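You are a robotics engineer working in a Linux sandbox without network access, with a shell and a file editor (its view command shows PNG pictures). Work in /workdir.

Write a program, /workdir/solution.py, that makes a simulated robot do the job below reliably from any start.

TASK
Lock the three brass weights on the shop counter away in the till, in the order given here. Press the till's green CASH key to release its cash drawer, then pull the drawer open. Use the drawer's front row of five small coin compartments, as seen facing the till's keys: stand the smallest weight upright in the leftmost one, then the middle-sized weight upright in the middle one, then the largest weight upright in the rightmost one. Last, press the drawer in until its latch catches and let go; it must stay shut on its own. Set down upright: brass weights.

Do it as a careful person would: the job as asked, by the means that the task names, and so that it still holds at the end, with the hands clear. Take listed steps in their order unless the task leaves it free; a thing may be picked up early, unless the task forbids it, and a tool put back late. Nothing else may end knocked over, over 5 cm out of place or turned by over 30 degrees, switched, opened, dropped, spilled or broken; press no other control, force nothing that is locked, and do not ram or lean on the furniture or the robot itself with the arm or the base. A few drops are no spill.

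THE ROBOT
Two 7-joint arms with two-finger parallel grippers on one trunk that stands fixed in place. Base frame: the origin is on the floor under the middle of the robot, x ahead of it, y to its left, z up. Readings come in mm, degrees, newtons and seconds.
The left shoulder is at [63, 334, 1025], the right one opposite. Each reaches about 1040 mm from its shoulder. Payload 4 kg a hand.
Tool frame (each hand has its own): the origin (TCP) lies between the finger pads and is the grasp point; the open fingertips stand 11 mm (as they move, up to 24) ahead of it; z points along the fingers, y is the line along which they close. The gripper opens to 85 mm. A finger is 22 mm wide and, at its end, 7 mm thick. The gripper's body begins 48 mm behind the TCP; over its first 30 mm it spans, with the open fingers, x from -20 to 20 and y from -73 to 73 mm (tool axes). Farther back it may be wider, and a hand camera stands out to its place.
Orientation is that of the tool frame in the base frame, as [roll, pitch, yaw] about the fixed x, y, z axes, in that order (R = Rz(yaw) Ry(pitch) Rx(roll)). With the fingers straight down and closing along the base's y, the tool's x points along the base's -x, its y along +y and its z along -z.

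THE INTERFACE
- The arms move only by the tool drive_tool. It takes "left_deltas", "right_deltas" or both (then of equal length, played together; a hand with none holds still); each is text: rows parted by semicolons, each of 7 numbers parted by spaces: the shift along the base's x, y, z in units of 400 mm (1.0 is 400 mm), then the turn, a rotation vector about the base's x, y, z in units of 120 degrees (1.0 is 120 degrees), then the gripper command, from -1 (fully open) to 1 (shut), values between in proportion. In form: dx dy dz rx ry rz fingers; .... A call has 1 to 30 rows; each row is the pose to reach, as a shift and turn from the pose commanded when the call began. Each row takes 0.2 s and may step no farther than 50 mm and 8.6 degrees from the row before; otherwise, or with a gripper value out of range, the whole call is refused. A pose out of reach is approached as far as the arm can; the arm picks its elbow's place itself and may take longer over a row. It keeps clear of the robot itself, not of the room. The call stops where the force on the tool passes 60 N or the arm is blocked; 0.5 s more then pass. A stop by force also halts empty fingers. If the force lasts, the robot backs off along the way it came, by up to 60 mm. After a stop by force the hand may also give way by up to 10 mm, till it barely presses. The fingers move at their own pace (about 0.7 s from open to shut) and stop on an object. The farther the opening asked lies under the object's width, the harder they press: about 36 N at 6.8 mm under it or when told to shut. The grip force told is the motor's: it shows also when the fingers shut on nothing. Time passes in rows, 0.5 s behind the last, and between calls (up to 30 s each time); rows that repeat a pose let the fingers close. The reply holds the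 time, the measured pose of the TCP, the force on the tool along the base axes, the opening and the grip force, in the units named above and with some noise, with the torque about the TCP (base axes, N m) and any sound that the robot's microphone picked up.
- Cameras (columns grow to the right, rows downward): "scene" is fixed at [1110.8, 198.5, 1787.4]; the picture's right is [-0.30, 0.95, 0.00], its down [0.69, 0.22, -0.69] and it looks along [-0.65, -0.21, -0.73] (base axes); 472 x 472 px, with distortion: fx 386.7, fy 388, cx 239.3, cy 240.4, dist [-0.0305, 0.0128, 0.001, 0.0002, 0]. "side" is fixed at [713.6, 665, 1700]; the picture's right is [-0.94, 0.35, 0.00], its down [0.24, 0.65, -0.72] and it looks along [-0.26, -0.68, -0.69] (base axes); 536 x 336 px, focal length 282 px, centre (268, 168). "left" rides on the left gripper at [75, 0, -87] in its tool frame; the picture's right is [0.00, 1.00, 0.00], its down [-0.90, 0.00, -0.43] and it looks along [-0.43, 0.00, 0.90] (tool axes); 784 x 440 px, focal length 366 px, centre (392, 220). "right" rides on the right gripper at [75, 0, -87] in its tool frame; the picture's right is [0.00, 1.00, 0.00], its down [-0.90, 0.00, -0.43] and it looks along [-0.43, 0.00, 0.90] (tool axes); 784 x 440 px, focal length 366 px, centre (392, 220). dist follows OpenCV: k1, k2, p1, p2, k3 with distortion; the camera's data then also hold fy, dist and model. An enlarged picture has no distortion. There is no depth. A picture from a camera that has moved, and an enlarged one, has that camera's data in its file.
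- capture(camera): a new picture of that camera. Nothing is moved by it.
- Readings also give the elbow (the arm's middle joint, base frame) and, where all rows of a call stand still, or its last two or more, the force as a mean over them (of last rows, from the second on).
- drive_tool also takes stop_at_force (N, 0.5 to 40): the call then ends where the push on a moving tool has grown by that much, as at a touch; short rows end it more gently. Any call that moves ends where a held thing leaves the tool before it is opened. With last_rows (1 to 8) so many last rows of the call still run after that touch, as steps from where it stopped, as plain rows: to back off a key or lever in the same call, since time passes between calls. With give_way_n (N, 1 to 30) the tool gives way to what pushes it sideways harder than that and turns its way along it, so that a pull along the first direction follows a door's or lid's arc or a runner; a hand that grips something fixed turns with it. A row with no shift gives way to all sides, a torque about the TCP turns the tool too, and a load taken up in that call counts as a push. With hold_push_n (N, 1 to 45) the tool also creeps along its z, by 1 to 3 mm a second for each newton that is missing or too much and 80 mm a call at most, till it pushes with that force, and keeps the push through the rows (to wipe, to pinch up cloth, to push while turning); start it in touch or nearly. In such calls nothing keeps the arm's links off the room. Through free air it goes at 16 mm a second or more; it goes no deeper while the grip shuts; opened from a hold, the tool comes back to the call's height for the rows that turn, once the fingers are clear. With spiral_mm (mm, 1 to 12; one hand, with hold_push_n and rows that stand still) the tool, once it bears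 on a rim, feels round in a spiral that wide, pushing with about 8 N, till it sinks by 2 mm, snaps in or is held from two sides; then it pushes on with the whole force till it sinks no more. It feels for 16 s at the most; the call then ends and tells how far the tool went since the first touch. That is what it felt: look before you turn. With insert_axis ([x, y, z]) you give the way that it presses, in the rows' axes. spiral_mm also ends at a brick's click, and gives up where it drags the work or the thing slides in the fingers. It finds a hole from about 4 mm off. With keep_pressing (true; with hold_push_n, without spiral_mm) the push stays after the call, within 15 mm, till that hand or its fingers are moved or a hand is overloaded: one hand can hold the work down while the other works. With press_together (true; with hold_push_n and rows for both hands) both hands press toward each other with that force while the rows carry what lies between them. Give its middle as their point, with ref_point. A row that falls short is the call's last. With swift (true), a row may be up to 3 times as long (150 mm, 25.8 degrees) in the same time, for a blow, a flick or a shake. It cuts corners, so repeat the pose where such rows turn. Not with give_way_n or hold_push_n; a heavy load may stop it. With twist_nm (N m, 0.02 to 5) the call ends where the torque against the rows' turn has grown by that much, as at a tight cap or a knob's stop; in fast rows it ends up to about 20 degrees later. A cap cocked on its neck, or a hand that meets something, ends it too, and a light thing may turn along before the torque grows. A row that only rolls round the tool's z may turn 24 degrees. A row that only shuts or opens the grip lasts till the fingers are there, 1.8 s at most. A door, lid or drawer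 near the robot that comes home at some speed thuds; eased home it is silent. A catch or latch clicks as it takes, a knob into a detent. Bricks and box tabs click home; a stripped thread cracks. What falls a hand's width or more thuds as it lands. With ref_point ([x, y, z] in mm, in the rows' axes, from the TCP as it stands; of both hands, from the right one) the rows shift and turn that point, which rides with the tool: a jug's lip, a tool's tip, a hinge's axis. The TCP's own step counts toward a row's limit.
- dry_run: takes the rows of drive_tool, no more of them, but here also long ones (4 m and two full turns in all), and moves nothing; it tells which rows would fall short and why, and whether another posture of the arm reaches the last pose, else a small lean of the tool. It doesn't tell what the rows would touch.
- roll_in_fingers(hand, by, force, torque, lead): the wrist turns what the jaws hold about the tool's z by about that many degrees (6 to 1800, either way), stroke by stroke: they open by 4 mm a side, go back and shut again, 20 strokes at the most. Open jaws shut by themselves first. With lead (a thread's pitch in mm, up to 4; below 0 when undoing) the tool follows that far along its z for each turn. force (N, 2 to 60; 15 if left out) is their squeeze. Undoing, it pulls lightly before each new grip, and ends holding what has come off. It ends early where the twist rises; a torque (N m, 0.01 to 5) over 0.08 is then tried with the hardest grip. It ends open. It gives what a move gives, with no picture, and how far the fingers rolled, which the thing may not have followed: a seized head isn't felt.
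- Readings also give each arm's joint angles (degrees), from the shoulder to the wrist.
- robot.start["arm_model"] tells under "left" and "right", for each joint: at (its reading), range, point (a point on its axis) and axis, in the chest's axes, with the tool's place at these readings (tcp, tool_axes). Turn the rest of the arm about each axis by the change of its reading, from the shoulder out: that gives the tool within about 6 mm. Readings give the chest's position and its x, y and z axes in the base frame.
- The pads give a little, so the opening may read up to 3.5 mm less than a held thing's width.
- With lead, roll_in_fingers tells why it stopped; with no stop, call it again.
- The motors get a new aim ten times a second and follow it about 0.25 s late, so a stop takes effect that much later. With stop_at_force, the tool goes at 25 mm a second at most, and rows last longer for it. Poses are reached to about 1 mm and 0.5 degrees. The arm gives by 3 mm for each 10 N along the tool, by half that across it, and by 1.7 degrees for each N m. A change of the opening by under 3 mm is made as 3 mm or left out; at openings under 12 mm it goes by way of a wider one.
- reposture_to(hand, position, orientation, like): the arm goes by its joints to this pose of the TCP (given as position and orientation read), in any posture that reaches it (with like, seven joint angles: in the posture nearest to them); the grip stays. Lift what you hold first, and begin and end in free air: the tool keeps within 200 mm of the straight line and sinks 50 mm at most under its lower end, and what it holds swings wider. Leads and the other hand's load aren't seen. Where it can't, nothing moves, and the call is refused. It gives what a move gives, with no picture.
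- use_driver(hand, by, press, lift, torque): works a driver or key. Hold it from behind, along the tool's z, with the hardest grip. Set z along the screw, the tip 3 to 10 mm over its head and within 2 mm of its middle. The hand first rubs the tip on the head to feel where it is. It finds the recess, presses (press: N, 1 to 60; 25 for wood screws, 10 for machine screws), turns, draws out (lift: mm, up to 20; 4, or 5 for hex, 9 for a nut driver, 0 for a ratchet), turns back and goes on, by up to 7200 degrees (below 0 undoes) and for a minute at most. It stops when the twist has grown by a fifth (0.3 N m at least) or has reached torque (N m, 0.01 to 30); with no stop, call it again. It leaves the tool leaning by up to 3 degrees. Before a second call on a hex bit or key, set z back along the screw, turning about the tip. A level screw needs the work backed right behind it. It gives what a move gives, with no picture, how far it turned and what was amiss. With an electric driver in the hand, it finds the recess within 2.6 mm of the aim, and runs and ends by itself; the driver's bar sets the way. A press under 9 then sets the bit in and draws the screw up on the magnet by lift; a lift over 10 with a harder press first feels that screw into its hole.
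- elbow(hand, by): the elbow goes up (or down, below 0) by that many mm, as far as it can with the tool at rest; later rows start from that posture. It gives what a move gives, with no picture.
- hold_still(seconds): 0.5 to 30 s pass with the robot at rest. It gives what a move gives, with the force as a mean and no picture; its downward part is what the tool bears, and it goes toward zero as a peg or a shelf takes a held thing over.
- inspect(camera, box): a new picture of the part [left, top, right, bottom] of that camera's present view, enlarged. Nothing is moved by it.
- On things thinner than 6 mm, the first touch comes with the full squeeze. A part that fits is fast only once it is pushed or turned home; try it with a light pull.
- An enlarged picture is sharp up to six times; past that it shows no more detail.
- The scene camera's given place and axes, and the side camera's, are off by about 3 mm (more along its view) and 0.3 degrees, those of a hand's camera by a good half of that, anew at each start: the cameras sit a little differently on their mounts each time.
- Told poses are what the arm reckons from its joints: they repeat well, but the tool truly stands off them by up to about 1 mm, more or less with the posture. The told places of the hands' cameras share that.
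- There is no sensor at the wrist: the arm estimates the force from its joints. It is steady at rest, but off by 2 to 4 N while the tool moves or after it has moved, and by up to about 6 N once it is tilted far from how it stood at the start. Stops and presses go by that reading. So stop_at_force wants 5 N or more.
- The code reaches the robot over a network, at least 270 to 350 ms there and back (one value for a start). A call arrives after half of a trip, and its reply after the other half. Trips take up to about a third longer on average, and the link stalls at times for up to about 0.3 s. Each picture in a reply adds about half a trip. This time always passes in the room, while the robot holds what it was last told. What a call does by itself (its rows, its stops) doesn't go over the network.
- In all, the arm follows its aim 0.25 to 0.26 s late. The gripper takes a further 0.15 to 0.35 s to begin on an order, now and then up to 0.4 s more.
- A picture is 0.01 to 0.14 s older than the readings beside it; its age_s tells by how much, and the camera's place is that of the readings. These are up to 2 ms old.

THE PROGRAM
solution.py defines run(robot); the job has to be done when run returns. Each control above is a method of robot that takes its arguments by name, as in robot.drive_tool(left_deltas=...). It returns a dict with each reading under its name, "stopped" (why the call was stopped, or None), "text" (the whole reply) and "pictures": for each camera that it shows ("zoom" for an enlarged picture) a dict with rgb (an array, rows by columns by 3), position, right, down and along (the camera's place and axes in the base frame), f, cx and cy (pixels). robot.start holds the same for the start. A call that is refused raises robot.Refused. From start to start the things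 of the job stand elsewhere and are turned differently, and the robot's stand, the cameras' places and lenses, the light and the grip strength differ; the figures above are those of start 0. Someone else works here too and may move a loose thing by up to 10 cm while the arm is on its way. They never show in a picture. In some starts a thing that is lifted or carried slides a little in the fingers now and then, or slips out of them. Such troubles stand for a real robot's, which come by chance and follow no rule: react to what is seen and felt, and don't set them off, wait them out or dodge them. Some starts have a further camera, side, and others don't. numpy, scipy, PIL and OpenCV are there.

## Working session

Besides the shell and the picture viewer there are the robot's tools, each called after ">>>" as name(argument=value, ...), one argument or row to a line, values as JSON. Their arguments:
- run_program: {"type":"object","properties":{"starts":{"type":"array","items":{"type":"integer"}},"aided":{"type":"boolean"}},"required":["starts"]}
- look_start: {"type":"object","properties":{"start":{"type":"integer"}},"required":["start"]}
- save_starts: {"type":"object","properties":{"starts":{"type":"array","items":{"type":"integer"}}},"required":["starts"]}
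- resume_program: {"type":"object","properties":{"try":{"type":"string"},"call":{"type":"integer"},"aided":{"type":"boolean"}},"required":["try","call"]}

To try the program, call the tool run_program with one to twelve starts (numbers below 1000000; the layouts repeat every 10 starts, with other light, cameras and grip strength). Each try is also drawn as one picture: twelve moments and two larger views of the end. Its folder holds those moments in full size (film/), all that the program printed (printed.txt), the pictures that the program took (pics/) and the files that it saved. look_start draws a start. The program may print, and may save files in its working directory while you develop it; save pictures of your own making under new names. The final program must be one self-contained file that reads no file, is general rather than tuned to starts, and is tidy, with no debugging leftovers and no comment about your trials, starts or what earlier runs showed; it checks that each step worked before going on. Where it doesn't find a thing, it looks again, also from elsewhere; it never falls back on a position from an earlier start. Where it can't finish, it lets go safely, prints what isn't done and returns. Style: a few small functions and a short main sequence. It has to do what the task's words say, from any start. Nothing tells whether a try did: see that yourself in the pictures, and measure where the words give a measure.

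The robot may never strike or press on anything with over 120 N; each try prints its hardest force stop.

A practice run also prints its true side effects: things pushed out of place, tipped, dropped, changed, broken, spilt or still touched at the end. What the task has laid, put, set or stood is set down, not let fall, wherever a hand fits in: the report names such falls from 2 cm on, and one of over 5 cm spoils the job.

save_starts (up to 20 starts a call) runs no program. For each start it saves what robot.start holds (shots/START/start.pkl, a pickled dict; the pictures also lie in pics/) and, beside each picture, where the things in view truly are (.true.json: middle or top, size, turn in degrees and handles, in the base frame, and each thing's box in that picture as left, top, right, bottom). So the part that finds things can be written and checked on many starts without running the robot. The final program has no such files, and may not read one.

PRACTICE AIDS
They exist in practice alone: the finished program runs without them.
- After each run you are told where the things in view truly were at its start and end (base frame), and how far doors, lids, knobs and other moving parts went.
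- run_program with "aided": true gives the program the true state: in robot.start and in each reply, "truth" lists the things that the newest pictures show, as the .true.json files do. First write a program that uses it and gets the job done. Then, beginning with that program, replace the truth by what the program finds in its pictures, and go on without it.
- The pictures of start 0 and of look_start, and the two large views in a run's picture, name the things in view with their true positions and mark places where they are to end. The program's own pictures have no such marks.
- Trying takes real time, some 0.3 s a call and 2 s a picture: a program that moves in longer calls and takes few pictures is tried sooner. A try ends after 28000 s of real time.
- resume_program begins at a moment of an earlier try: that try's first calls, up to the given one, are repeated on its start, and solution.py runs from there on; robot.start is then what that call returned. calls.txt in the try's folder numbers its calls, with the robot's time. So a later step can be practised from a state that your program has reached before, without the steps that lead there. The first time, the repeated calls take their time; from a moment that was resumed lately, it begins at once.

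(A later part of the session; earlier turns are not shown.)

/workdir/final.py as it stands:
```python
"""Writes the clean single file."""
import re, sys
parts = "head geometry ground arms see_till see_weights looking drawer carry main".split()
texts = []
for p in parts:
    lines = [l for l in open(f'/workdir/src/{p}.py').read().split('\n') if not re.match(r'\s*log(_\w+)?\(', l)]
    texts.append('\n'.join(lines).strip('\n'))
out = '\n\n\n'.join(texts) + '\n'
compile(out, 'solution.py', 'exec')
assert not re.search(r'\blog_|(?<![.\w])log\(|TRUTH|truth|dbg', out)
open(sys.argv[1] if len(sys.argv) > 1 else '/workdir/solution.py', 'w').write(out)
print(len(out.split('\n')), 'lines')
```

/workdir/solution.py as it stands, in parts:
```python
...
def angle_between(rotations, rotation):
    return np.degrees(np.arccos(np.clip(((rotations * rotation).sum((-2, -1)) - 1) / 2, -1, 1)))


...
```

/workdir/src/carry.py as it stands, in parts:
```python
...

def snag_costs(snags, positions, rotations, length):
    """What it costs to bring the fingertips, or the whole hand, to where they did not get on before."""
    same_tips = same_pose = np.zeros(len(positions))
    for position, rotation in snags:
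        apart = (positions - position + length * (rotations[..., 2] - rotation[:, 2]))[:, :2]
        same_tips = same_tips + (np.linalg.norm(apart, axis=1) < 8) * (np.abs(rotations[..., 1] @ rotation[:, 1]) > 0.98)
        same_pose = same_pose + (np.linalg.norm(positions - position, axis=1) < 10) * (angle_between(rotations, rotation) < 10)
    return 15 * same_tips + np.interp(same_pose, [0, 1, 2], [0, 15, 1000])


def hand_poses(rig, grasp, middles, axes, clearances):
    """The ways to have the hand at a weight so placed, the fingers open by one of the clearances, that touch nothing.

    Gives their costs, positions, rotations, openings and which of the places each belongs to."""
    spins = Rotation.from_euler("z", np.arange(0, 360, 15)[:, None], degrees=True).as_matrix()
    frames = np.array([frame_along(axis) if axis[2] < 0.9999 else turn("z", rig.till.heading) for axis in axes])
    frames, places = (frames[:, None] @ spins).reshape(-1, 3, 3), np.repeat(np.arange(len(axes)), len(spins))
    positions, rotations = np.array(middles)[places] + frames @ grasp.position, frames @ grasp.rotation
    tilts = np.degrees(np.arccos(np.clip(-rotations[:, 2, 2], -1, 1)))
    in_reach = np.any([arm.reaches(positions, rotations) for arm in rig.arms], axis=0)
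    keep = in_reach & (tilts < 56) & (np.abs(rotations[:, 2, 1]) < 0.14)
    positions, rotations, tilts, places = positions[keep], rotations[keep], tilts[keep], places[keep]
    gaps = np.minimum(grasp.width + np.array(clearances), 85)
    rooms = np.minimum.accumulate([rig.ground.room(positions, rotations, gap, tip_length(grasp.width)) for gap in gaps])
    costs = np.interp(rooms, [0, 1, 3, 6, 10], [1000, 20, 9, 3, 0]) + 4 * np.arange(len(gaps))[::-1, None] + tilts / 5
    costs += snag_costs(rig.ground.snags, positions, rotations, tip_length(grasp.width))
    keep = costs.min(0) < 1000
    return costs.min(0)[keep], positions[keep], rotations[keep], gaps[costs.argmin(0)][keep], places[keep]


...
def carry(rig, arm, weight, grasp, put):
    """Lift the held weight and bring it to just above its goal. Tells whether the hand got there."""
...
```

```bash
cd /workdir && python - <<'EOF'
p='src/carry.py';s=open(p).read()
old=s[s.index("def snag_costs("):s.index("def hand_poses(")]
new='''def snag_costs(snags, positions, rotations, length):
    """What it costs to bring the fingertips, or the whole hand, to where they did not get on before."""
    same_tips, same_pose = np.zeros((2, len(positions)))
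    for position, rotation in snags:
        apart = (positions - position + length * (rotations[..., 2] - rotation[:, 2]))[:, :2]
        same_tips += (np.linalg.norm(apart, axis=1) < 8) & (np.abs(rotations[..., 1] @ rotation[:, 1]) > 0.98)
        same_pose += (np.linalg.norm(positions - position, axis=1) < 10) & (angle_between(rotations, rotation) < 10)
    return 15 * same_tips + np.interp(same_pose, [0, 1, 2], [0, 15, 1000])


'''
open(p,'w').write(s.replace(old,new))
EOF
python final.py && awk 'length>124' solution.py; python - <<'EOF'
import ast,re,collections
s=open('/workdir/solution.py').read();t=ast.parse(s)
names=[n.name for n in ast.walk(t) if isinstance(n,(ast.FunctionDef,ast.ClassDef))]+[x.id for n in t.body if isinstance(n,ast.Assign) for x in ast.walk(n) if isinstance(x,ast.Name) and isinstance(x.ctx,ast.Store)]
print('unused',[n for n in set(names) if len(re.findall(r'\b'+n+r'\b',s))<2])
print([ (n.name,n.end_lineno-n.lineno) for n in ast.walk(t) if isinstance(n,ast.FunctionDef) and n.end_lineno-n.lineno>28])
EOF
sed -n '/^# -* *seeing\|^class View/,/^# -* looking about/p' solution.py | head -440
```

```text
1599 lines
unused ['run']
[]
class View:
    """A picture with its camera."""

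    def __init__(self, picture, mount=(0, 0, 0)):
        """The mount is how far the camera truly sits from its given place, in its own axes."""
        self.rgb = np.asarray(picture["rgb"], np.float32)
        self.brightness = np.log(self.rgb[..., 1] + 15)
        self.axes = np.c_[picture["right"], picture["down"], picture["along"]]
        self.position = picture["position"] + self.axes @ mount
        self.focus = np.array([picture["f"], picture.get("fy", picture["f"])])
        self.centre = np.array([picture["cx"], picture["cy"]]) - 0.5
        self.barrel = picture.get("dist", [0])[0]

    def project(self, points):
        local = (points - self.position) @ self.axes
        flat = local[..., :2] / np.maximum(local[..., 2:], 1)
        spread = np.minimum((flat ** 2).sum(-1, keepdims=True), 2)
        return self.centre + self.focus * flat * (1 + self.barrel * spread)

    def hit(self, pixels, height):
        """Where the rays through these pixels pass a height."""
        flat = (np.asarray(pixels) - self.centre) / self.focus
        flat = flat / (1 + self.barrel * (flat ** 2).sum(-1, keepdims=True))
        rays = flat @ self.axes[:, :2].T + self.axes[:, 2]
        return self.position + rays * (height - self.position[2]) / np.minimum(rays[..., 2:], -1e-3)

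    def sample(self, image, points):
        """The image's values at these points of the room; nan outside the picture."""
        pixels = np.moveaxis(self.project(points), -1, 0)[::-1]
        return ndimage.map_coordinates(image, pixels, order=1, cval=np.nan)


def on_keypad(up, left, above=0.0):
    """Till coordinates of places on the slope of the key tops, measured from the CASH key."""
    return CASH_KEY + np.stack(np.broadcast_arrays(up, left, above), -1) @ turn("y", -KEY_SLOPE).T


def keypad_pattern(step):
    """Points on and around the keypad, and a pattern that is bright on the cream keys."""
    up, left = np.mgrid[-24:96.1:step, -24:168.1:step].reshape(2, -1)
    row, column = np.round(up / KEY_PITCH), np.round(left / KEY_PITCH)
    off_middle = np.maximum(np.abs(up - row * KEY_PITCH), np.abs(left - column * KEY_PITCH))
    is_key = np.isin(row, range(4)) & np.isin(column, (0, 1, 2, 4, 5, 6))
    keep = ~((column == 0) & np.isin(row, (0, 3))) & ~(is_key & (off_middle < 5))
    pattern = (is_key * np.clip((10.5 - off_middle) / 2 + 0.5, 0, 1))[keep]
    trend = np.c_[np.ones(len(up)), up, left, up * left, up ** 2, left ** 2][keep]
    trend = np.linalg.qr(trend)[0]
    pattern -= trend @ (trend.T @ pattern)
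    return on_keypad(up, left, -2.2)[keep], pattern / np.linalg.norm(pattern), trend


def keypad_match(view, poses, pattern):
    """Correlation of the picture with the keypad, for till poses given as (x, y, z, heading)."""
    points, pattern, trend = pattern
    rotations = Rotation.from_euler("z", poses[:, 3:], degrees=True).as_matrix()
    values = view.sample(view.brightness, points @ rotations.mT + poses[:, None, :3])
    values = np.nan_to_num(values, nan=np.median(view.brightness[::9, ::9]))
    values -= values @ trend @ trend.T
    return values @ pattern / (np.linalg.norm(values, axis=1) + 1e-6)


def climb(score, start, steps, rounds=7):
    """Raise a score that takes many candidates at once, by ever finer steps: (score, values)."""
    best, random = np.array(start, float), np.random.default_rng(0)
    for scale in 0.5 ** np.arange(rounds):
        for _ in range(12):
            ways = np.r_[np.eye(len(best)), np.linalg.qr(random.normal(size=(len(best), len(best))))[0]]
            candidates = best + np.r_[0 * ways[:1], ways, -ways] * steps * scale
            scores = score(candidates)
            best = candidates[scores.argmax()]
            if scores.argmax() == 0:
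                break
    return scores.max(), best


def spot_till(view):
    """Search for the keypad beside each green glow that may be the till's display: (match, pose)."""
    red, green, blue = np.moveaxis(view.rgb, 2, 0)
    glow = ndimage.gaussian_filter(np.maximum(0, green - np.maximum(red, blue) - 12), 2)
    labels, count = ndimage.label(ndimage.binary_dilation(glow > 8, iterations=3))
    sums = ndimage.sum(glow, labels, range(1, count + 1))
    display = on_keypad(116.0, 59.5, -6.0)
    coarse, fine, found = keypad_pattern(6), keypad_pattern(3), [(0.0, None)]
    for label in np.argsort(-sums)[:4] + 1:
        pixel = ndimage.center_of_mass(glow, labels, label)[::-1]
        seeds = np.array([np.r_[view.hit(pixel, height) - turn("z", heading) @ display, heading]
                          for height in range(900, 1250, 20) for heading in range(-120, 121, 4)])
        scores = keypad_match(view, seeds, coarse)
        for seed in seeds[np.argsort(-scores)[:4]]:
            found.append(fit_keypad(view, seed, fine))
    return max(found, key=lambda entry: entry[0])


def fit_keypad(view, pose, pattern):
    """Refine a till pose, moving the keypad's middle across and along the line of sight."""
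    start = pose[:3] + turn("z", pose[3]) @ KEYPAD_MIDDLE
    sight = (start - view.position) / 200

    def poses(changes):
        rotations = Rotation.from_euler("z", changes[:, 3:] + pose[3], degrees=True)
        places = start + changes[:, :3] * [1, 1, 0] + np.outer(changes[:, 2], sight)
        return np.c_[places - rotations.apply(KEYPAD_MIDDLE), changes[:, 3] + pose[3]]

    match, change = climb(lambda changes: keypad_match(view, poses(changes), pattern), np.zeros(4), [4, 4, 4, 2])
    return match, poses(change[None])[0]


# ---------------------------------------------------------------- finding the weights

def finger_mask(view, arm):
    """Where the hand's own fingers hide the room."""
    tool = hand_points(arm.gap, tip_length(arm.gap))
    mask = np.zeros(view.rgb.shape[:2], np.uint8)
    for side, (near, far) in itertools.product((-1, 1), ((-24, 40), (-47, -15))):
        part = tool[(side * tool[:, 1] > 0) & (tool[:, 2] > near) & (tool[:, 2] < far)]
        part = np.r_[part, part * [1, 0, 1] + [0, side * arm.gap / 2, 0]]
        cv2.fillConvexPoly(mask, cv2.convexHull(view.project(arm.position + part @ arm.rotation.T).astype(np.int32)), 1)
    return widen(mask, 7) > 0


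def brass_evidence(view):
    """For each pixel from -1 (not brass) to 1 (brass); 0 where the picture can't tell."""
    smooth = cv2.GaussianBlur(view.rgb, (0, 0), 0.9)
    red, green, blue = np.moveaxis(np.log(smooth + 6), 2, 0)
    yellow = green - blue - 1.1 * np.maximum(red - green, 0.1) - 4 * np.maximum(green - red, 0)
    evidence = np.clip((yellow - 0.26) / 0.1, -1, 1)
    evidence = np.minimum(evidence, np.clip((smooth[..., 0] / widen(smooth[..., 0], 8) - 0.3) / 0.15, 0, 1))
    evidence[smooth[..., 0] > 248] = -0.2
    evidence[smooth[..., 0] < 18] = -0.6
    solid = ndimage.binary_opening(evidence > 0.5)
    glint = cv2.morphologyEx(green, cv2.MORPH_TOPHAT, np.ones((9, 9))) > 0.15
    solid |= glint & ndimage.binary_dilation(solid, iterations=4)
    evidence[ndimage.binary_fill_holes(solid)] = 1
    evidence[view.hidden] = 0
    return evidence


def edge_field(view):
    """For each pixel a complex number: how clear an edge it lies on, at twice the angle of that edge."""
    smooth = np.log(cv2.GaussianBlur(view.rgb, (0, 0), 0.8) + 30)
    down, right = np.gradient(smooth, axis=(0, 1))
    strength = (down ** 2 + right ** 2).sum(2)
    field = ((down - 1j * right) ** 2).sum(2) / (0.6 * strength + 0.4 * widen(strength, 2) + 0.002)
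    return ndimage.gaussian_filter(field * ~view.hidden, 0.8)


def hand_view(arm):
    view = View(arm.picture(), arm.mount)
    view.hidden = finger_mask(view, arm)
    view.evidence, view.edges = brass_evidence(view), edge_field(view)
    return view


@functools.cache
def contours():
    """A weight's rims and flanks: points, steps along them, and which are visible from each degree off its axis."""
    points, steps = [], []
    for low, high, radius in WEIGHT_SHAPE:
        for side, height in itertools.product((-1, 1), np.arange(low + 0.04, high, 0.08)):
            points.append([0, side * radius, height])
            steps.append([0, 0, 0.08])
        for height, angle in itertools.product((low, high) if radius > 0.2 else (), np.arange(0, 2 * np.pi, 0.08 / radius)):
            points.append([radius * np.cos(angle), radius * np.sin(angle), height])
            steps.append([-0.08 * np.sin(angle), 0.08 * np.cos(angle), 0])
    march = np.array(points)[:, None] + directions(0, np.arange(181))[:, None, None] * np.arange(0.02, 1.5, 0.03)[:, None]
    hidden = np.any([(march[..., 2] > low) & (march[..., 2] < high)
                     & (np.hypot(march[..., 0], march[..., 1]) < radius - 0.001)
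                     for low, high, radius in WEIGHT_SHAPE], axis=(0, 3))
    return np.array(points) - WEIGHT_MIDDLE * UP, np.array(steps), ~hidden


def frames_facing(point, middles, axes):
    """For many poses of a weight, its axes as rows, with x on the side toward a point."""
    sides = np.cross(axes, point - middles) + 1e-6
    sides /= np.linalg.norm(sides, axis=1, keepdims=True)
    return np.stack([np.cross(sides, axes), sides, axes], 1)


def edge_support(view, middles, axes, size):
    """For many poses of a weight: how much of its contours, in diameters, the picture shows as edges."""
    points, steps, visible = contours()
    frames, sights = size * frames_facing(view.position, middles, axes), view.position - middles
    distances = np.linalg.norm(sights, axis=1, keepdims=True)
    places = middles[:, None] + points @ frames
    along = (view.project(places + steps @ frames) - view.project(places)) @ [1, 1j] + 1e-9
    support = np.nan_to_num((view.sample(view.edges, places) * np.conj(along) / along).real)
    shown = visible[np.degrees(np.arccos(np.clip((axes * sights / distances).sum(1), -1, 1))).round().astype(int)]
    return ((support - 0.15) * shown * np.abs(along) * distances / view.focus[0] / size).sum(1)


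class Patch:
    """The rays that some views send near a spot, with what they saw."""

    def __init__(self, views, spot, radius, ground):
        parts = [self.rays(view, spot, radius, ground) for view in views]
        self.origin, self.ray, self.free, evidence = (np.concatenate(part).astype(np.float32) for part in zip(*parts))
        self.views, self.spot, self.ground = views, spot, ground
        self.brass, self.other = np.maximum(evidence, 0), np.maximum(-evidence, 0)
        self.floor = ground.till.origin[2] + (SLOT_FLOOR if ground.till.in_drawer(spot) else 0)

    @staticmethod
    def rays(view, spot, radius, ground):
        """Origins (from the spot), directions, lengths up to the till or the counter, and evidence."""
        disc = np.mgrid[-1:1:50j, -1:1:50j].reshape(2, -1).T
        distance = np.linalg.norm(spot - view.position)
        targets = spot + radius * disc[np.hypot(*disc.T) <= 1] @ frame_along((spot - view.position) / distance)[:, :2].T
        rays = (targets - view.position) / np.linalg.norm(targets - view.position, axis=1, keepdims=True)
        depths = distance + np.arange(-90, 60, 2.0)
        blocked = ground.height(view.position + rays[:, None] * depths[:, None], ground.fixed) < 0
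        free = np.where(blocked.any(1), depths[blocked.argmax(1)] + 3, np.inf)
        return np.tile(view.position - spot, (len(rays), 1)), rays, free, np.nan_to_num(view.sample(view.evidence, targets))

    def outline(self, middles, axes, size, swell=0.0):
        """For many poses of a weight: which rays meet it, and which of them it mirrors upward, into the light."""
        offset, axes = (middles - self.spot).astype(np.float32), axes.astype(np.float32)
        slope = axes @ self.ray.T + 1e-6
        level = axes @ self.origin.T - (offset * axes).sum(1, keepdims=True)
        flat = np.maximum(1 - slope ** 2, 1e-6)
        lead = (self.origin * self.ray).sum(1) - offset @ self.ray.T - level * slope
        far = (self.origin ** 2).sum(1) - 2 * offset @ self.origin.T + (offset ** 2).sum(1, keepdims=True) - level ** 2
        nearest, miss, met, lit = -lead / flat, far - lead ** 2 / flat, False, False
        for low, high, radius in WEIGHT_SHAPE:
            half = np.sqrt(np.maximum((radius * size + swell) ** 2 - miss, 0) / flat)
            ends = (low - WEIGHT_MIDDLE) * size - swell, (high - WEIGHT_MIDDLE) * size + swell
            one, other = ((end - level) / slope for end in ends)
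            entry = np.maximum(nearest - half, np.minimum(one, other))
            hit = entry < np.minimum(np.minimum(nearest + half, np.maximum(one, other)), self.free)
            radial_z = self.origin[:, 2] - offset[:, 2:] + entry * self.ray[:, 2] - (level + entry * slope) * axes[:, 2:]
            bounce = np.where(entry > nearest - half, -slope * axes[:, 2:], half * flat * radial_z / (radius * size) ** 2)
            met, lit = met | hit, lit | hit & (self.ray[:, 2] + 2 * bounce > 0.2)
        return met, lit

    def score(self, middles, axes, size):
        """For many poses of a weight: how well they agree with the colours, the edges and the till's walls."""
        met, lit = self.outline(middles, axes, size)
        colours = (met @ (self.brass - 0.25 * self.other) - 0.75 * (lit @ self.other)) / (self.brass.sum() + 20)
        edges = np.mean([edge_support(view, middles, axes, size) for view in self.views], axis=0)
        core = middles[:, None] + (size - 11) * contours()[0][::3] @ frames_facing(self.views[0].position, middles, axes)
        return colours + 0.2 * edges - (self.ground.height(core, self.ground.widened_till) < 0).mean(1)

    def quality(self, middle, axis, size):
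        """From 0 to 1: how well a weight so placed agrees with the brass seen there."""
        (met, lit), (near, _) = (self.outline(middle[None], axis[None], size, swell) for swell in (0, 0.25 * size))
        missing = 0.25 * met @ self.other + 0.75 * lit @ self.other + 0.1 * met @ (1 - self.brass - self.other)
        return float((met @ self.brass / (near @ self.brass + missing + 1))[0])


def directions(headings, leans):
    """Unit vectors that lean from the vertical toward the headings."""
    headings, leans = np.broadcast_arrays(np.radians(headings), np.radians(leans))
    return np.stack([np.sin(leans) * np.cos(headings), np.sin(leans) * np.sin(headings), np.cos(leans)], -1)


def resting_height(axes, size):
    """How high the middle of a weight is above the floor that it touches."""
    rise, level = axes[..., 2], np.sqrt(np.maximum(0, 1 - axes[..., 2] ** 2))
    return size * np.max([radius * level - (end - WEIGHT_MIDDLE) * rise
                          for *ends, radius in WEIGHT_SHAPE for end in ends], axis=0)


def fit_resting(patch, size, lean, headings):
    """Fit a weight that stands (lean 0) or lies (lean 90) on the floor: (score, middle, axis)."""
    height = patch.floor + resting_height(directions(0, lean), size)

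    def poses(values):
        return np.c_[values[:, :2], np.full(len(values), height)], directions(values[:, 2], lean)

    sight = patch.origin.mean(0)
    centre, offsets = patch.spot + sight * (height - patch.spot[2]) / sight[2], (-4, 0, 4) if lean else range(-9, 10, 3)
    seeds = np.array([[centre[0] + x, centre[1] + y, heading] for x in offsets for y in offsets for heading in headings])
    fits = [climb(lambda values: patch.score(*poses(values), size), seed, [2, 2, 8], 4)
            for seed in seeds[np.argsort(-patch.score(*poses(seeds), size))[:3]]]
    score, best = max(fits, key=lambda fit: fit[0])
    return score, *(part[0] for part in poses(best[None]))


def fit_freely(patch, size, axis):
    """Fit a weight that may lean on something: (score, middle, axis)."""
    def poses(values):
        axes = np.c_[values[:, 3:], np.ones(len(values))] @ frame_along(axis).T
        axes /= np.linalg.norm(axes, axis=1, keepdims=True)
        middles = patch.spot + values[:, :3]
        return np.c_[middles[:, :2], np.maximum(middles[:, 2], patch.floor + resting_height(axes, size))], axes

    score, best = climb(lambda values: patch.score(*poses(values), size), np.zeros(5), [3, 3, 8, 0.3, 0.3], 4)
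    return score, *(part[0] for part in poses(best[None]))


def fit_weight(patch, sizes):
    """The size and pose that explain a patch best, plain standing and lying preferred: (score, middle, axis, size)."""
    best = max([(*fit_resting(patch, size, lean, headings), size) for size in sizes
                for lean, headings in ((0, [0]), (90, range(0, 360, 20)))], key=lambda fit: fit[0])
    if best[0] < 1.15 or best[2][2] < 0.5:
        axes = np.concatenate([directions(np.arange(0, 360, 30), lean) for lean in (30, 60, 90, 120, 150)] + [[UP, -UP]])
        spots = np.tile(patch.spot, (len(axes), 1))
        free = max([(*fit_freely(patch, size, axis), size) for size in sizes
                    for axis in axes[np.argsort(-patch.score(spots, axes, size))[:6]]], key=lambda fit: fit[0])
        best = free if free[0] > best[0] + 0.12 and free[2][2] < 0.96 else best
    return best


def brass_blobs(view):
    """The pixels of each brass thing in a view."""
    labels, _ = ndimage.label(ndimage.binary_opening(view.evidence > 0, iterations=2))
    return [np.argwhere(labels == label)[:, ::-1] for label in np.flatnonzero(np.bincount(labels.ravel())[1:] > 150) + 1]


def brass_spots(views, ground):
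    """The places of the brass things that both views show, with their apparent widths."""
    first, second = views
    for pixels in brass_blobs(first):
        heights = ground.till.origin[2] + np.arange(10, 190, 3.0)
        some = pixels[::len(pixels) // 150]
        agreement = [np.nan_to_num(second.sample(second.evidence, first.hit(some, height))).mean() for height in heights]
        spot = first.hit(pixels.mean(0), heights[ndimage.gaussian_filter1d(agreement, 1).argmax()])
        width = 2 * np.sqrt(len(pixels) / np.pi) * ((spot - first.position) @ first.axes[:, 2]) / first.focus[0]
        likely = max(agreement) > 0.3 and 14 < width < 85 and ground.till.local(spot)[0] < WORK_DEPTH
        if likely and all(in_sight(view, spot) for view in views):
            yield spot, width


def in_sight(view, point):
    column, row = view.project(point).astype(int)
    return 35 < column < view.hidden.shape[1] - 35 and 35 < row < view.hidden.shape[0] - 35 \
        and not view.hidden[row - 10:row + 10, column - 10:column + 10].any()


def erase(views, weight):
    """Take a weight that is accounted for out of the evidence."""
    for view in views:
        cv2.fillConvexPoly(view.evidence, cv2.convexHull(view.project(weight.points()).astype(np.int32)), 0)


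def find_weights(views, weights, ground):
    """Fit a weight to each brass thing in view; one that is no longer where it was counts as unseen."""
    expected = [weight for weight in weights if weight.seen and all(in_sight(view, weight.middle) for view in views)]
    for weight in expected:
        patch = Patch(views, weight.middle, 1.2 * weight.size, ground)
        weight.seen = patch.quality(weight.middle, weight.axis, weight.size) > 0.7
    by_size = {weight.size: weight for weight in weights if weight in expected or not (weight.seen and weight.set_down)}
    found = []
    for _ in range(2):
        fits = []
        for spot, width in brass_spots(views, ground):
            patch = Patch(views, spot, max(1.15 * width, 30), ground)
            score, middle, axis, size = fit_weight(patch, by_size)
            fits.append((patch.quality(middle, axis, size), score, by_size[size], middle, axis))
        for quality, score, weight, middle, axis in sorted(fits, key=lambda fit: -fit[0]):
            taken = any(other is weight or np.linalg.norm(other.middle - middle) < 0.4 * (other.size + weight.size)
                        for other in found)
            elsewhere = weight.seen and weight in expected and np.linalg.norm(weight.middle - middle) > 20
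            if quality + 0.3 * score > 0.8 and not (taken or elsewhere):
                weight.middle, weight.axis, weight.seen = middle, axis, True
                found.append(weight)
                erase(views, weight)


def glimpses(views, ground):
    """The rough places of the brass things that either view shows."""
    heights = ground.till.origin[2] + np.arange(190, 10, -5.0)[:, None]
    rays = [view.hit(pixels.mean(0), heights) for view in views for pixels in brass_blobs(view)]
    places = [place for ray in rays for place in ray[ground.height(ray, ground.fixed) < 20][:1]]
    return [place for place in places if ground.till.local(place)[0] < WORK_DEPTH]


def blind_spots(view, ground):
    """Where a picture tells nothing about the things on the counter: at the fingers, the weights and the till."""
    pixels = np.mgrid[0:view.rgb.shape[0]:4, 0:view.rgb.shape[1]:4][::-1].transpose(1, 2, 0)
    till = np.any([ground.height(view.hit(pixels, ground.till.origin[2] + height), ground.widened_till) < 0
                   for height in (10, 50, 80, 100, 130, 160, 190)], axis=0)
    blind = view.hidden | ndimage.binary_opening(view.evidence > 0) | np.kron(till, np.ones((4, 4), bool))
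    return widen(blind.astype(np.float32), 4)


def raised_points(views, masks, ground):
    """Points that stand above the counter, from their shift between two views."""
    first, second = views
    pixels = np.mgrid[0:first.rgb.shape[0]:2, 0:first.rgb.shape[1]:2][::-1].transpose(1, 2, 0).astype(float)
    images = [np.log(cv2.GaussianBlur(view.rgb, (0, 0), 1.2) + 25) for view in views]
    heights, costs = np.r_[-880, -150:-10:10, -6:100:3], []
    for height in heights:
        places = second.project(first.hit(pixels, ground.till.origin[2] + height)).astype(np.float32)
        change = images[0][::2, ::2] - cv2.remap(images[1], places, None, cv2.INTER_LINEAR)
        blind = masks[0][::2, ::2] + cv2.remap(masks[1], places, None, cv2.INTER_LINEAR, borderValue=1)
        cost = (cv2.blur(change ** 2, (7, 7)) - 0.9 * cv2.blur(change, (7, 7)) ** 2).sum(2)
        costs.append(np.where(cv2.blur(blind, (7, 7)) > 0.01, np.inf, cost))
    costs = np.array(costs)
    level, best = costs[np.abs(heights) < 5].min(0), heights[costs.argmin(0)]
    shown = np.isfinite(level)
    grain = np.median(level[shown]) if shown.any() else 0
    raised = shown & (best > 5) & (best < 96) & (level > 2.5 * costs.min(0) + grain)
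    raised = ndimage.binary_opening(raised & (np.abs(best - ndimage.median_filter(best, 5)) <= 3), np.ones((3, 3)))
    return first.hit(pixels[raised], ground.till.origin[2] + best[raised, None])


def raised_things(views, ground):
    """Points on the things that stand on the counter, where both views agree."""
    masks = [blind_spots(view, ground) for view in views]
    one, other = (raised_points(views[::way], masks[::way], ground) for way in (1, -1))
    return one[(spatial.KDTree(other).query(one)[0] < 3) & (ground.till.local(one)[:, 0] > COUNTER[0][0] + 14)]


def map_things(views, weights, ground):
    """Renew what is known of the weights and the other things on the part of the counter which both views show."""
    heights = ground.stamp(raised_things(views, ground), 5)
    heights = np.where(heights > 45, heights, -widen(-heights, 5))  # only what may topple keeps the margin
    find_weights(views, weights, ground)
    for weight in weights:
        if weight.seen:
            heights[ground.stamp(weight.points(), 8) > ground.VOID] = ground.VOID
            ground.forget(weight.points(), 8 if weight.home is None else 2)
            weight.home = weight.middle if weight.home is None else weight.home
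    ground.things = np.where(ground.fixed == 0, np.maximum(heights, ground.things), ground.VOID)
    shown = np.all([view.sample(widen(view.hidden.astype(np.float32), 12), ground.places(5) + height * UP) == 0
                    for view in views for height in (0, UNSEEN_HEIGHT)], axis=0)
    ground.known |= np.kron(shown, np.ones((5, 5), bool))


# ---------------------------------------------------------------- looking about
```

```bash
cd /workdir && cp solution.py old/clean_v4.py && rm -rf old/src_v4 && cp -r src old/src_v4 && md5sum solution.py
```

```text
6bf5e285f8f9d28a699abc0fd449f2db  solution.py
```

>>> run_program(
  starts=[90,91,92,93,94,95,96,97,98,99],
)

```text
start 90: the program ran to its end; ended at 608 s after 225 calls; force stops 0; side effects: none; picture: runs/030_start90/film.png
truly, at the start (base frame, mm): till cash key middle [667.0, -289.0, 1034.0], slid to -0.0 (shut 0.0, open 2.0); till cash drawer middle [715.0, -170.0, 916.0], slid to 0.0 (shut 0.0, open 300.0); small brass weight middle [670.0, 69.0, 897.0], turned 90.0 degrees; left till coin slot top [632.0, -45.0, 903.0], turned -90.0 degrees; middle brass weight middle [650.0, 359.0, 902.0], turned 90.0 degrees; large brass weight middle [650.0, 269.0, 910.0], turned 90.0 degrees; right till coin slot top [632.0, -295.0, 903.0], turned -90.0 degrees
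truly, at the end (base frame, mm): till cash key middle [667.0, -289.0, 1034.0], slid to -0.0 (shut 0.0, open 2.0); till cash drawer middle [715.0, -170.0, 916.0], slid to -0.0 (shut 0.0, open 300.0); small brass weight middle [636.0, -46.0, 920.0], turned 64.0 degrees; middle brass weight middle [640.0, -170.0, 925.0], turned 99.0 degrees; large brass weight middle [632.0, -296.0, 933.0], turned 64.0 degrees; till one key middle [690.0, -145.0, 1041.0], slid to -0.0 (shut 0.0, open 2.0); till five key middle [713.0, -169.0, 1048.0], slid to -0.0 (shut 0.0, open 2.0); till void key middle [736.0, -289.0, 1056.0], slid to -0.0 (shut 0.0, open 2.0)
truly, parts that move: till cash key slides from 0 (shut) to 2 (open) mm: -0 at the start, -0 to 1.5 on the way, -0 at the end; till cash drawer slides from 0 (shut) to 300 (open) mm: 0 at the start, 0 to 220.1 on the way, -0 at the end; till five key slides from 0 (shut) to 2 (open) mm: -0 at the start, -0 to -0 on the way, -0 at the end; till one key slides from 0 (shut) to 2 (open) mm: -0 at the start, -0 to -0 on the way, -0 at the end; till void key slides from 0 (shut) to 2 (open) mm: -0 at the start, -0 to -0 on the way, -0 at the end; shop counter fourth drawer slides from 0 (shut) to 340 (open) mm: 0 at the start, 0 to 0 on the way, 0 at the end; next customer button slides from 0 (shut) to 4 (open) mm: -0 at the start, -0 to -0 on the way, -0 at the end; queue back button slides from 0 (shut) to 4 (open) mm: -0 at the start, -0 to -0 on the way, -0 at the end

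start 91: the program ran to its end; ended at 467 s after 173 calls; force stops 0; side effects: none; picture: runs/030_start91/film.png
truly, at the start (base frame, mm): till cash key middle [717.0, -339.0, 1034.0], slid to -0.0 (shut 0.0, open 2.0); till cash drawer middle [765.0, -220.0, 916.0], slid to 0.0 (shut 0.0, open 300.0); small brass weight middle [720.0, 10.0, 897.0], turned 90.0 degrees; middle brass weight middle [700.0, 300.0, 902.0], turned 90.0 degrees; large brass weight middle [700.0, 210.0, 910.0], turned 90.0 degrees; rubber stamp middle [690.0, 110.0, 919.0], turned 90.0 degrees
truly, at the end (base frame, mm): till cash key middle [717.0, -339.0, 1034.0], slid to -0.0 (shut 0.0, open 2.0); till cash drawer middle [765.0, -220.0, 916.0], slid to -0.0 (shut 0.0, open 300.0); small brass weight middle [686.0, -98.0, 920.0], turned 46.0 degrees; middle brass weight middle [688.0, -220.0, 925.0], turned 44.0 degrees; third till coin slot top [683.0, -220.0, 903.0], turned -90.0 degrees; large brass weight middle [683.0, -346.0, 933.0], turned 60.0 degrees; right till coin slot top [683.0, -345.0, 903.0], turned -90.0 degrees; till one key middle [740.0, -195.0, 1041.0], slid to -0.0 (shut 0.0, open 2.0); till five key middle [763.0, -219.0, 1048.0], slid to -0.0 (shut 0.0, open 2.0); till void key middle [786.0, -339.0, 1056.0], slid to -0.0 (shut 0.0, open 2.0); rubber stamp middle [690.0, 110.0, 919.0], turned 90.0 degrees
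truly, parts that move: till cash key slides from 0 (shut) to 2 (open) mm: -0 at the start, -0 to 1.5 on the way, -0 at the end; till cash drawer slides from 0 (shut) to 300 (open) mm: 0 at the start, 0 to 222 on the way, -0 at the end; till one key slides from 0 (shut) to 2 (open) mm: -0 at the start, -0 to -0 on the way, -0 at the end; till five key slides from 0 (shut) to 2 (open) mm: -0 at the start, -0 to -0 on the way, -0 at the end; till void key slides from 0 (shut) to 2 (open) mm: -0 at the start, -0 to -0 on the way, -0 at the end; shop counter fourth drawer slides from 0 (shut) to 340 (open) mm: 0 at the start, 0 to 0 on the way, 0 at the end; queue back button slides from 0 (shut) to 4 (open) mm: -0 at the start, -0 to -0 on the way, -0 at the end; shop counter third drawer slides from 0 (shut) to 340 (open) mm: 0 at the start, 0 to 0 on the way, 0 at the end

start 92: the program ran to its end; ended at 474 s after 170 calls; force stops 0; side effects: none; picture: runs/030_start92/film.png
truly, at the start (base frame, mm): till cash key middle [617.0, -289.0, 1034.0], slid to -0.0 (shut 0.0, open 2.0); till cash drawer middle [665.0, -170.0, 916.0], slid to 0.0 (shut 0.0, open 300.0); small brass weight middle [620.0, 83.0, 897.0], turned 90.0 degrees; middle brass weight middle [600.0, 373.0, 902.0], turned 90.0 degrees; large brass weight middle [600.0, 283.0, 910.0], turned 90.0 degrees; till one key middle [640.0, -145.0, 1041.0], slid to -0.0 (shut 0.0, open 2.0); till five key middle [663.0, -169.0, 1048.0], slid to -0.0 (shut 0.0, open 2.0); till void key middle [686.0, -289.0, 1056.0], slid to -0.0 (shut 0.0, open 2.0); rubber stamp middle [590.0, 183.0, 919.0], turned 90.0 degrees
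truly, at the end (base frame, mm): till cash key middle [617.0, -289.0, 1034.0], slid to -0.0 (shut 0.0, open 2.0); till cash drawer middle [665.0, -170.0, 916.0], slid to -0.0 (shut 0.0, open 300.0); small brass weight middle [586.0, -45.0, 920.0], turned 90.0 degrees; middle brass weight middle [590.0, -170.0, 925.0], turned 90.0 degrees; large brass weight middle [586.0, -295.0, 933.0], turned 90.0 degrees; till one key middle [640.0, -145.0, 1041.0], slid to -0.0 (shut 0.0, open 2.0); till five key middle [663.0, -169.0, 1048.0], slid to -0.0 (shut 0.0, open 2.0); till void key middle [686.0, -289.0, 1056.0], slid to -0.0 (shut 0.0, open 2.0); rubber stamp middle [590.0, 183.0, 919.0], turned 90.0 degrees
truly, parts that move: till cash key slides from 0 (shut) to 2 (open) mm: -0 at the start, -0 to 1.5 on the way, -0 at the end; till cash drawer slides from 0 (shut) to 300 (open) mm: 0 at the start, 0 to 220.3 on the way, -0 at the end; till one key slides from 0 (shut) to 2 (open) mm: -0 at the start, -0 to -0 on the way, -0 at the end; till five key slides from 0 (shut) to 2 (open) mm: -0 at the start, -0 to -0 on the way, -0 at the end; till void key slides from 0 (shut) to 2 (open) mm: -0 at the start, -0 to -0 on the way, -0 at the end; shop counter fourth drawer slides from 0 (shut) to 340 (open) mm: 0 at the start, 0 to 0 on the way, 0 at the end; shop counter third drawer slides from 0 (shut) to 340 (open) mm: 0 at the start, 0 to 0 on the way, 0 at the end

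start 93: the program ran to its end; ended at 482 s after 179 calls; force stops 0; side effects: none; picture: runs/030_start93/film.png
truly, at the start (base frame, mm): till cash key middle [667.0, -339.0, 1034.0], slid to -0.0 (shut 0.0, open 2.0); till cash drawer middle [715.0, -220.0, 916.0], slid to 0.0 (shut 0.0, open 300.0); small brass weight middle [670.0, 150.0, 897.0], turned 90.0 degrees; middle brass weight middle [650.0, 440.0, 902.0], turned 90.0 degrees; third till coin slot top [632.0, -220.0, 903.0], turned -90.0 degrees; large brass weight middle [650.0, 350.0, 910.0], turned 90.0 degrees; right till coin slot top [632.0, -345.0, 903.0], turned -90.0 degrees
truly, at the end (base frame, mm): till cash key middle [667.0, -339.0, 1034.0], slid to -0.0 (shut 0.0, open 2.0); till cash drawer middle [715.0, -220.0, 916.0], slid to -0.0 (shut 0.0, open 300.0); small brass weight middle [637.0, -96.0, 920.0], turned 90.0 degrees; middle brass weight middle [637.0, -221.0, 925.0], turned 44.0 degrees; large brass weight middle [632.0, -346.0, 933.0], turned 60.0 degrees; till one key middle [690.0, -195.0, 1041.0], slid to -0.0 (shut 0.0, open 2.0); till five key middle [713.0, -219.0, 1048.0], slid to -0.0 (shut 0.0, open 2.0); till void key middle [736.0, -339.0, 1056.0], slid to -0.0 (shut 0.0, open 2.0)
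truly, parts that move: till cash key slides from 0 (shut) to 2 (open) mm: -0 at the start, -0 to 1.5 on the way, -0 at the end; till cash drawer slides from 0 (shut) to 300 (open) mm: 0 at the start, 0 to 219.1 on the way, -0 at the end; till one key slides from 0 (shut) to 2 (open) mm: -0 at the start, -0 to -0 on the way, -0 at the end; till five key slides from 0 (shut) to 2 (open) mm: -0 at the start, -0 to -0 on the way, -0 at the end; till void key slides from 0 (shut) to 2 (open) mm: -0 at the start, -0 to -0 on the way, -0 at the end; shop counter fourth drawer slides from 0 (shut) to 340 (open) mm: 0 at the start, 0 to 0 on the way, 0 at the end; next customer button slides from 0 (shut) to 4 (open) mm: -0 at the start, -0 to -0 on the way, -0 at the end; queue back button slides from 0 (shut) to 4 (open) mm: -0 at the start, -0 to -0 on the way, -0 at the end

start 94: the program ran to its end; ended at 465 s after 167 calls; force stops 0; side effects: none; picture: runs/030_start94/film.png
truly, at the start (base frame, mm): till cash key middle [676.0, 267.0, 1034.0], slid to -0.0 (shut 0.0, open 2.0); till cash drawer middle [626.0, 385.0, 916.0], slid to 0.0 (shut 0.0, open 300.0); small brass weight middle [445.0, 502.0, 897.0], turned 135.0 degrees; middle brass weight middle [226.0, 693.0, 902.0], turned 135.0 degrees; large brass weight middle [290.0, 629.0, 910.0], turned 135.0 degrees; till one key middle [590.0, 385.0, 1041.0], slid to -0.0 (shut 0.0, open 2.0); rubber stamp middle [354.0, 552.0, 919.0], turned 135.0 degrees; till five key middle [624.0, 385.0, 1048.0], slid to -0.0 (shut 0.0, open 2.0)
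truly, at the end (base frame, mm): till cash key middle [676.0, 267.0, 1034.0], slid to -0.0 (shut 0.0, open 2.0); till cash drawer middle [626.0, 385.0, 916.0], slid to -0.0 (shut 0.0, open 300.0); small brass weight middle [482.0, 417.0, 920.0], turned -31.0 degrees; middle brass weight middle [573.0, 332.0, 925.0], turned 134.0 degrees; large brass weight middle [657.0, 238.0, 933.0], turned 135.0 degrees; till one key middle [590.0, 385.0, 1041.0], slid to -0.0 (shut 0.0, open 2.0); till five key middle [624.0, 385.0, 1048.0], slid to -0.0 (shut 0.0, open 2.0); till void key middle [725.0, 316.0, 1056.0], slid to -0.0 (shut 0.0, open 2.0); rubber stamp middle [354.0, 552.0, 919.0], turned 135.0 degrees
truly, parts that move: till cash key slides from 0 (shut) to 2 (open) mm: -0 at the start, -0 to 1.4 on the way, -0 at the end; till cash drawer slides from 0 (shut) to 300 (open) mm: 0 at the start, 0 to 220.8 on the way, -0 at the end; till one key slides from 0 (shut) to 2 (open) mm: -0 at the start, -0 to -0 on the way, -0 at the end; till five key slides from 0 (shut) to 2 (open) mm: -0 at the start, -0 to -0 on the way, -0 at the end; till void key slides from 0 (shut) to 2 (open) mm: -0 at the start, -0 to -0 on the way, -0 at the end; shop counter fourth drawer slides from 0 (shut) to 340 (open) mm: 0 at the start, 0 to 0 on the way, 0 at the end

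start 95: the program ran to its end; ended at 477 s after 178 calls; force stops 0; side effects: none; picture: runs/030_start95/film.png
truly, at the start (base frame, mm): till cash key middle [667.0, -289.0, 1034.0], slid to -0.0 (shut 0.0, open 2.0); till cash drawer middle [715.0, -170.0, 916.0], slid to 0.0 (shut 0.0, open 300.0); small brass weight middle [670.0, 162.0, 897.0], turned 90.0 degrees; left till coin slot top [632.0, -45.0, 903.0], turned -90.0 degrees; middle brass weight middle [650.0, 452.0, 902.0], turned 90.0 degrees; large brass weight middle [650.0, 362.0, 910.0], turned 90.0 degrees; right till coin slot top [632.0, -295.0, 903.0], turned -90.0 degrees
truly, at the end (base frame, mm): till cash key middle [667.0, -289.0, 1034.0], slid to -0.0 (shut 0.0, open 2.0); till cash drawer middle [715.0, -170.0, 916.0], slid to -0.0 (shut 0.0, open 300.0); small brass weight middle [636.0, -45.0, 920.0], turned 90.0 degrees; middle brass weight middle [639.0, -170.0, 925.0], turned 90.0 degrees; large brass weight middle [631.0, -295.0, 933.0], turned 60.0 degrees; till one key middle [690.0, -145.0, 1041.0], slid to -0.0 (shut 0.0, open 2.0); till five key middle [713.0, -169.0, 1048.0], slid to -0.0 (shut 0.0, open 2.0); till void key middle [736.0, -289.0, 1056.0], slid to -0.0 (shut 0.0, open 2.0)
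truly, parts that move: till cash key slides from 0 (shut) to 2 (open) mm: -0 at the start, -0 to 1.5 on the way, -0 at the end; till cash drawer slides from 0 (shut) to 300 (open) mm: 0 at the start, 0 to 220.3 on the way, -0 at the end; till five key slides from 0 (shut) to 2 (open) mm: -0 at the start, -0 to -0 on the way, -0 at the end; till one key slides from 0 (shut) to 2 (open) mm: -0 at the start, -0 to -0 on the way, -0 at the end; till void key slides from 0 (shut) to 2 (open) mm: -0 at the start, -0 to -0 on the way, -0 at the end; shop counter fourth drawer slides from 0 (shut) to 340 (open) mm: 0 at the start, 0 to 0 on the way, 0 at the end; next customer button slides from 0 (shut) to 4 (open) mm: -0 at the start, -0 to -0 on the way, -0 at the end; shop counter third drawer slides from 0 (shut) to 340 (open) mm: 0 at the start, 0 to 0 on the way, 0 at the end

start 96: the program ran to its end; ended at 481 s after 179 calls; force stops 0; side effects: none; picture: runs/030_start96/film.png
truly, at the start (base frame, mm): till cash key middle [717.0, -389.0, 1034.0], slid to -0.0 (shut 0.0, open 2.0); till cash drawer middle [765.0, -270.0, 916.0], slid to 0.0 (shut 0.0, open 300.0); small brass weight middle [720.0, 113.0, 897.0], turned 90.0 degrees; middle brass weight middle [700.0, 403.0, 902.0], turned 90.0 degrees; large brass weight middle [700.0, 313.0, 910.0], turned 90.0 degrees
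truly, at the end (base frame, mm): till cash key middle [717.0, -389.0, 1034.0], slid to -0.0 (shut 0.0, open 2.0); till cash drawer middle [765.0, -270.0, 916.0], slid to -0.0 (shut 0.0, open 300.0); small brass weight middle [687.0, -143.0, 920.0], turned 46.0 degrees; middle brass weight middle [682.0, -268.0, 925.0], turned 44.0 degrees; large brass weight middle [683.0, -393.0, 933.0], turned 61.0 degrees; till one key middle [740.0, -245.0, 1041.0], slid to -0.0 (shut 0.0, open 2.0); till five key middle [763.0, -269.0, 1048.0], slid to -0.0 (shut 0.0, open 2.0); till void key middle [786.0, -389.0, 1056.0], slid to -0.0 (shut 0.0, open 2.0)
truly, parts that move: till cash key slides from 0 (shut) to 2 (open) mm: -0 at the start, -0 to 1.4 on the way, -0 at the end; till cash drawer slides from 0 (shut) to 300 (open) mm: 0 at the start, 0 to 219 on the way, -0 at the end; till one key slides from 0 (shut) to 2 (open) mm: -0 at the start, -0 to -0 on the way, -0 at the end; till five key slides from 0 (shut) to 2 (open) mm: -0 at the start, -0 to -0 on the way, -0 at the end; till void key slides from 0 (shut) to 2 (open) mm: -0 at the start, -0 to -0 on the way, -0 at the end; shop counter fourth drawer slides from 0 (shut) to 340 (open) mm: 0 at the start, 0 to 0 on the way, 0 at the end; shop counter third drawer slides from 0 (shut) to 340 (open) mm: 0 at the start, 0 to 0 on the way, 0 at the end

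start 97: the program ran to its end; ended at 491 s after 182 calls; force stops 0; side effects: none; picture: runs/030_start97/film.png
truly, at the start (base frame, mm): till cash key middle [617.0, -289.0, 1034.0], slid to -0.0 (shut 0.0, open 2.0); till cash drawer middle [665.0, -170.0, 916.0], slid to 0.0 (shut 0.0, open 300.0); small brass weight middle [620.0, 238.0, 897.0], turned 90.0 degrees; left till coin slot top [583.0, -45.0, 903.0], turned -90.0 degrees; middle brass weight middle [600.0, 528.0, 902.0], turned 90.0 degrees; third till coin slot top [583.0, -170.0, 903.0], turned -90.0 degrees; large brass weight middle [600.0, 438.0, 910.0], turned 90.0 degrees
truly, at the end (base frame, mm): till cash key middle [617.0, -289.0, 1034.0], slid to -0.0 (shut 0.0, open 2.0); till cash drawer middle [665.0, -170.0, 916.0], slid to -0.0 (shut 0.0, open 300.0); small brass weight middle [586.0, -46.0, 920.0], turned 90.0 degrees; middle brass weight middle [590.0, -171.0, 925.0], turned 89.0 degrees; large brass weight middle [586.0, -295.0, 933.0], turned 75.0 degrees; till one key middle [640.0, -145.0, 1041.0], slid to -0.0 (shut 0.0, open 2.0); till five key middle [663.0, -169.0, 1048.0], slid to -0.0 (shut 0.0, open 2.0); till void key middle [686.0, -289.0, 1056.0], slid to -0.0 (shut 0.0, open 2.0)
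truly, parts that move: till cash key slides from 0 (shut) to 2 (open) mm: -0 at the start, -0 to 1.4 on the way, -0 at the end; till cash drawer slides from 0 (shut) to 300 (open) mm: 0 at the start, 0 to 220 on the way, -0 at the end; till five key slides from 0 (shut) to 2 (open) mm: -0 at the start, -0 to -0 on the way, -0 at the end; till one key slides from 0 (shut) to 2 (open) mm: -0 at the start, -0 to -0 on the way, -0 at the end; till void key slides from 0 (shut) to 2 (open) mm: -0 at the start, -0 to -0 on the way, -0 at the end; shop counter fourth drawer slides from 0 (shut) to 340 (open) mm: 0 at the start, 0 to 0 on the way, 0 at the end; shop counter third drawer slides from 0 (shut) to 340 (open) mm: 0 at the start, 0 to 0 on the way, 0 at the end

start 98: the program ran to its end; ended at 763 s after 285 calls; force stops 0; side effects: none; picture: runs/030_start98/film.png
truly, at the start (base frame, mm): till cash key middle [747.0, 267.0, 1034.0], slid to -0.0 (shut 0.0, open 2.0); till cash drawer middle [697.0, 385.0, 916.0], slid to 0.0 (shut 0.0, open 300.0); small brass weight middle [515.0, 503.0, 897.0], turned 135.0 degrees; middle brass weight middle [296.0, 694.0, 902.0], turned 135.0 degrees; large brass weight middle [359.0, 631.0, 910.0], turned 135.0 degrees; till one key middle [661.0, 385.0, 1041.0], slid to -0.0 (shut 0.0, open 2.0); rubber stamp middle [423.0, 553.0, 919.0], turned 135.0 degrees; till five key middle [694.0, 385.0, 1048.0], slid to -0.0 (shut 0.0, open 2.0)
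truly, at the end (base frame, mm): till cash key middle [747.0, 267.0, 1034.0], slid to -0.0 (shut 0.0, open 2.0); till cash drawer middle [697.0, 385.0, 916.0], slid to -0.0 (shut 0.0, open 300.0); small brass weight middle [552.0, 418.0, 920.0], turned 138.0 degrees; middle brass weight middle [637.0, 326.0, 925.0], turned -44.0 degrees; third till coin slot top [638.0, 327.0, 903.0], turned -45.0 degrees; large brass weight middle [725.0, 239.0, 933.0], turned 135.0 degrees; right till coin slot top [726.0, 239.0, 903.0], turned -45.0 degrees; till one key middle [661.0, 385.0, 1041.0], slid to -0.0 (shut 0.0, open 2.0); till five key middle [694.0, 385.0, 1048.0], slid to -0.0 (shut 0.0, open 2.0); till void key middle [795.0, 316.0, 1056.0], slid to -0.0 (shut 0.0, open 2.0)
truly, parts that move: till cash key slides from 0 (shut) to 2 (open) mm: -0 at the start, -0 to 1.3 on the way, -0 at the end; till cash drawer slides from 0 (shut) to 300 (open) mm: 0 at the start, 0 to 280.1 on the way, -0 at the end; till one key slides from 0 (shut) to 2 (open) mm: -0 at the start, -0 to -0 on the way, -0 at the end; till five key slides from 0 (shut) to 2 (open) mm: -0 at the start, -0 to -0 on the way, -0 at the end; till void key slides from 0 (shut) to 2 (open) mm: -0 at the start, -0 to -0 on the way, -0 at the end; shop counter fourth drawer slides from 0 (shut) to 340 (open) mm: 0 at the start, 0 to 0 on the way, 0 at the end; next customer button slides from 0 (shut) to 4 (open) mm: -0 at the start, -0 to -0 on the way, -0 at the end

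start 99: the program ran to its end; ended at 530 s after 183 calls; force stops 0; side effects: none; picture: runs/030_start99/film.png
truly, at the start (base frame, mm): till cash key middle [617.0, -389.0, 1034.0], slid to -0.0 (shut 0.0, open 2.0); till cash drawer middle [665.0, -270.0, 916.0], slid to 0.0 (shut 0.0, open 300.0); small brass weight middle [620.0, 105.0, 897.0], turned 90.0 degrees; middle brass weight middle [600.0, 395.0, 902.0], turned 90.0 degrees; large brass weight middle [600.0, 305.0, 910.0], turned 90.0 degrees; rubber stamp middle [590.0, 205.0, 919.0], turned 90.0 degrees; order card middle [670.0, 495.0, 881.0], turned -90.0 degrees; tongs middle [764.0, 220.0, 895.0], turned 180.0 degrees; till one key middle [640.0, -245.0, 1041.0], slid to -0.0 (shut 0.0, open 2.0); till five key middle [663.0, -269.0, 1048.0], slid to -0.0 (shut 0.0, open 2.0)
truly, at the end (base frame, mm): till cash key middle [617.0, -389.0, 1034.0], slid to -0.0 (shut 0.0, open 2.0); till cash drawer middle [665.0, -270.0, 916.0], slid to -0.0 (shut 0.0, open 300.0); small brass weight middle [587.0, -144.0, 920.0], turned 90.0 degrees; middle brass weight middle [590.0, -270.0, 925.0], turned 76.0 degrees; large brass weight middle [583.0, -395.0, 933.0], turned 60.0 degrees; till one key middle [640.0, -245.0, 1041.0], slid to -0.0 (shut 0.0, open 2.0); till five key middle [663.0, -269.0, 1048.0], slid to -0.0 (shut 0.0, open 2.0); till void key middle [686.0, -389.0, 1056.0], slid to -0.0 (shut 0.0, open 2.0)
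truly, parts that move: till cash key slides from 0 (shut) to 2 (open) mm: -0 at the start, -0 to 1.6 on the way, -0 at the end; till cash drawer slides from 0 (shut) to 300 (open) mm: 0 at the start, 0 to 219.4 on the way, -0 at the end; till one key slides from 0 (shut) to 2 (open) mm: -0 at the start, -0 to -0 on the way, -0 at the end; till five key slides from 0 (shut) to 2 (open) mm: -0 at the start, -0 to -0 on the way, -0 at the end; till void key slides from 0 (shut) to 2 (open) mm: -0 at the start, -0 to -0 on the way, -0 at the end; shop counter fourth drawer slides from 0 (shut) to 340 (open) mm: 0 at the start, 0 to 0 on the way, 0 at the end; shop counter third drawer slides from 0 (shut) to 340 (open) mm: 0 at the start, 0 to 0 on the way, 0 at the end
```

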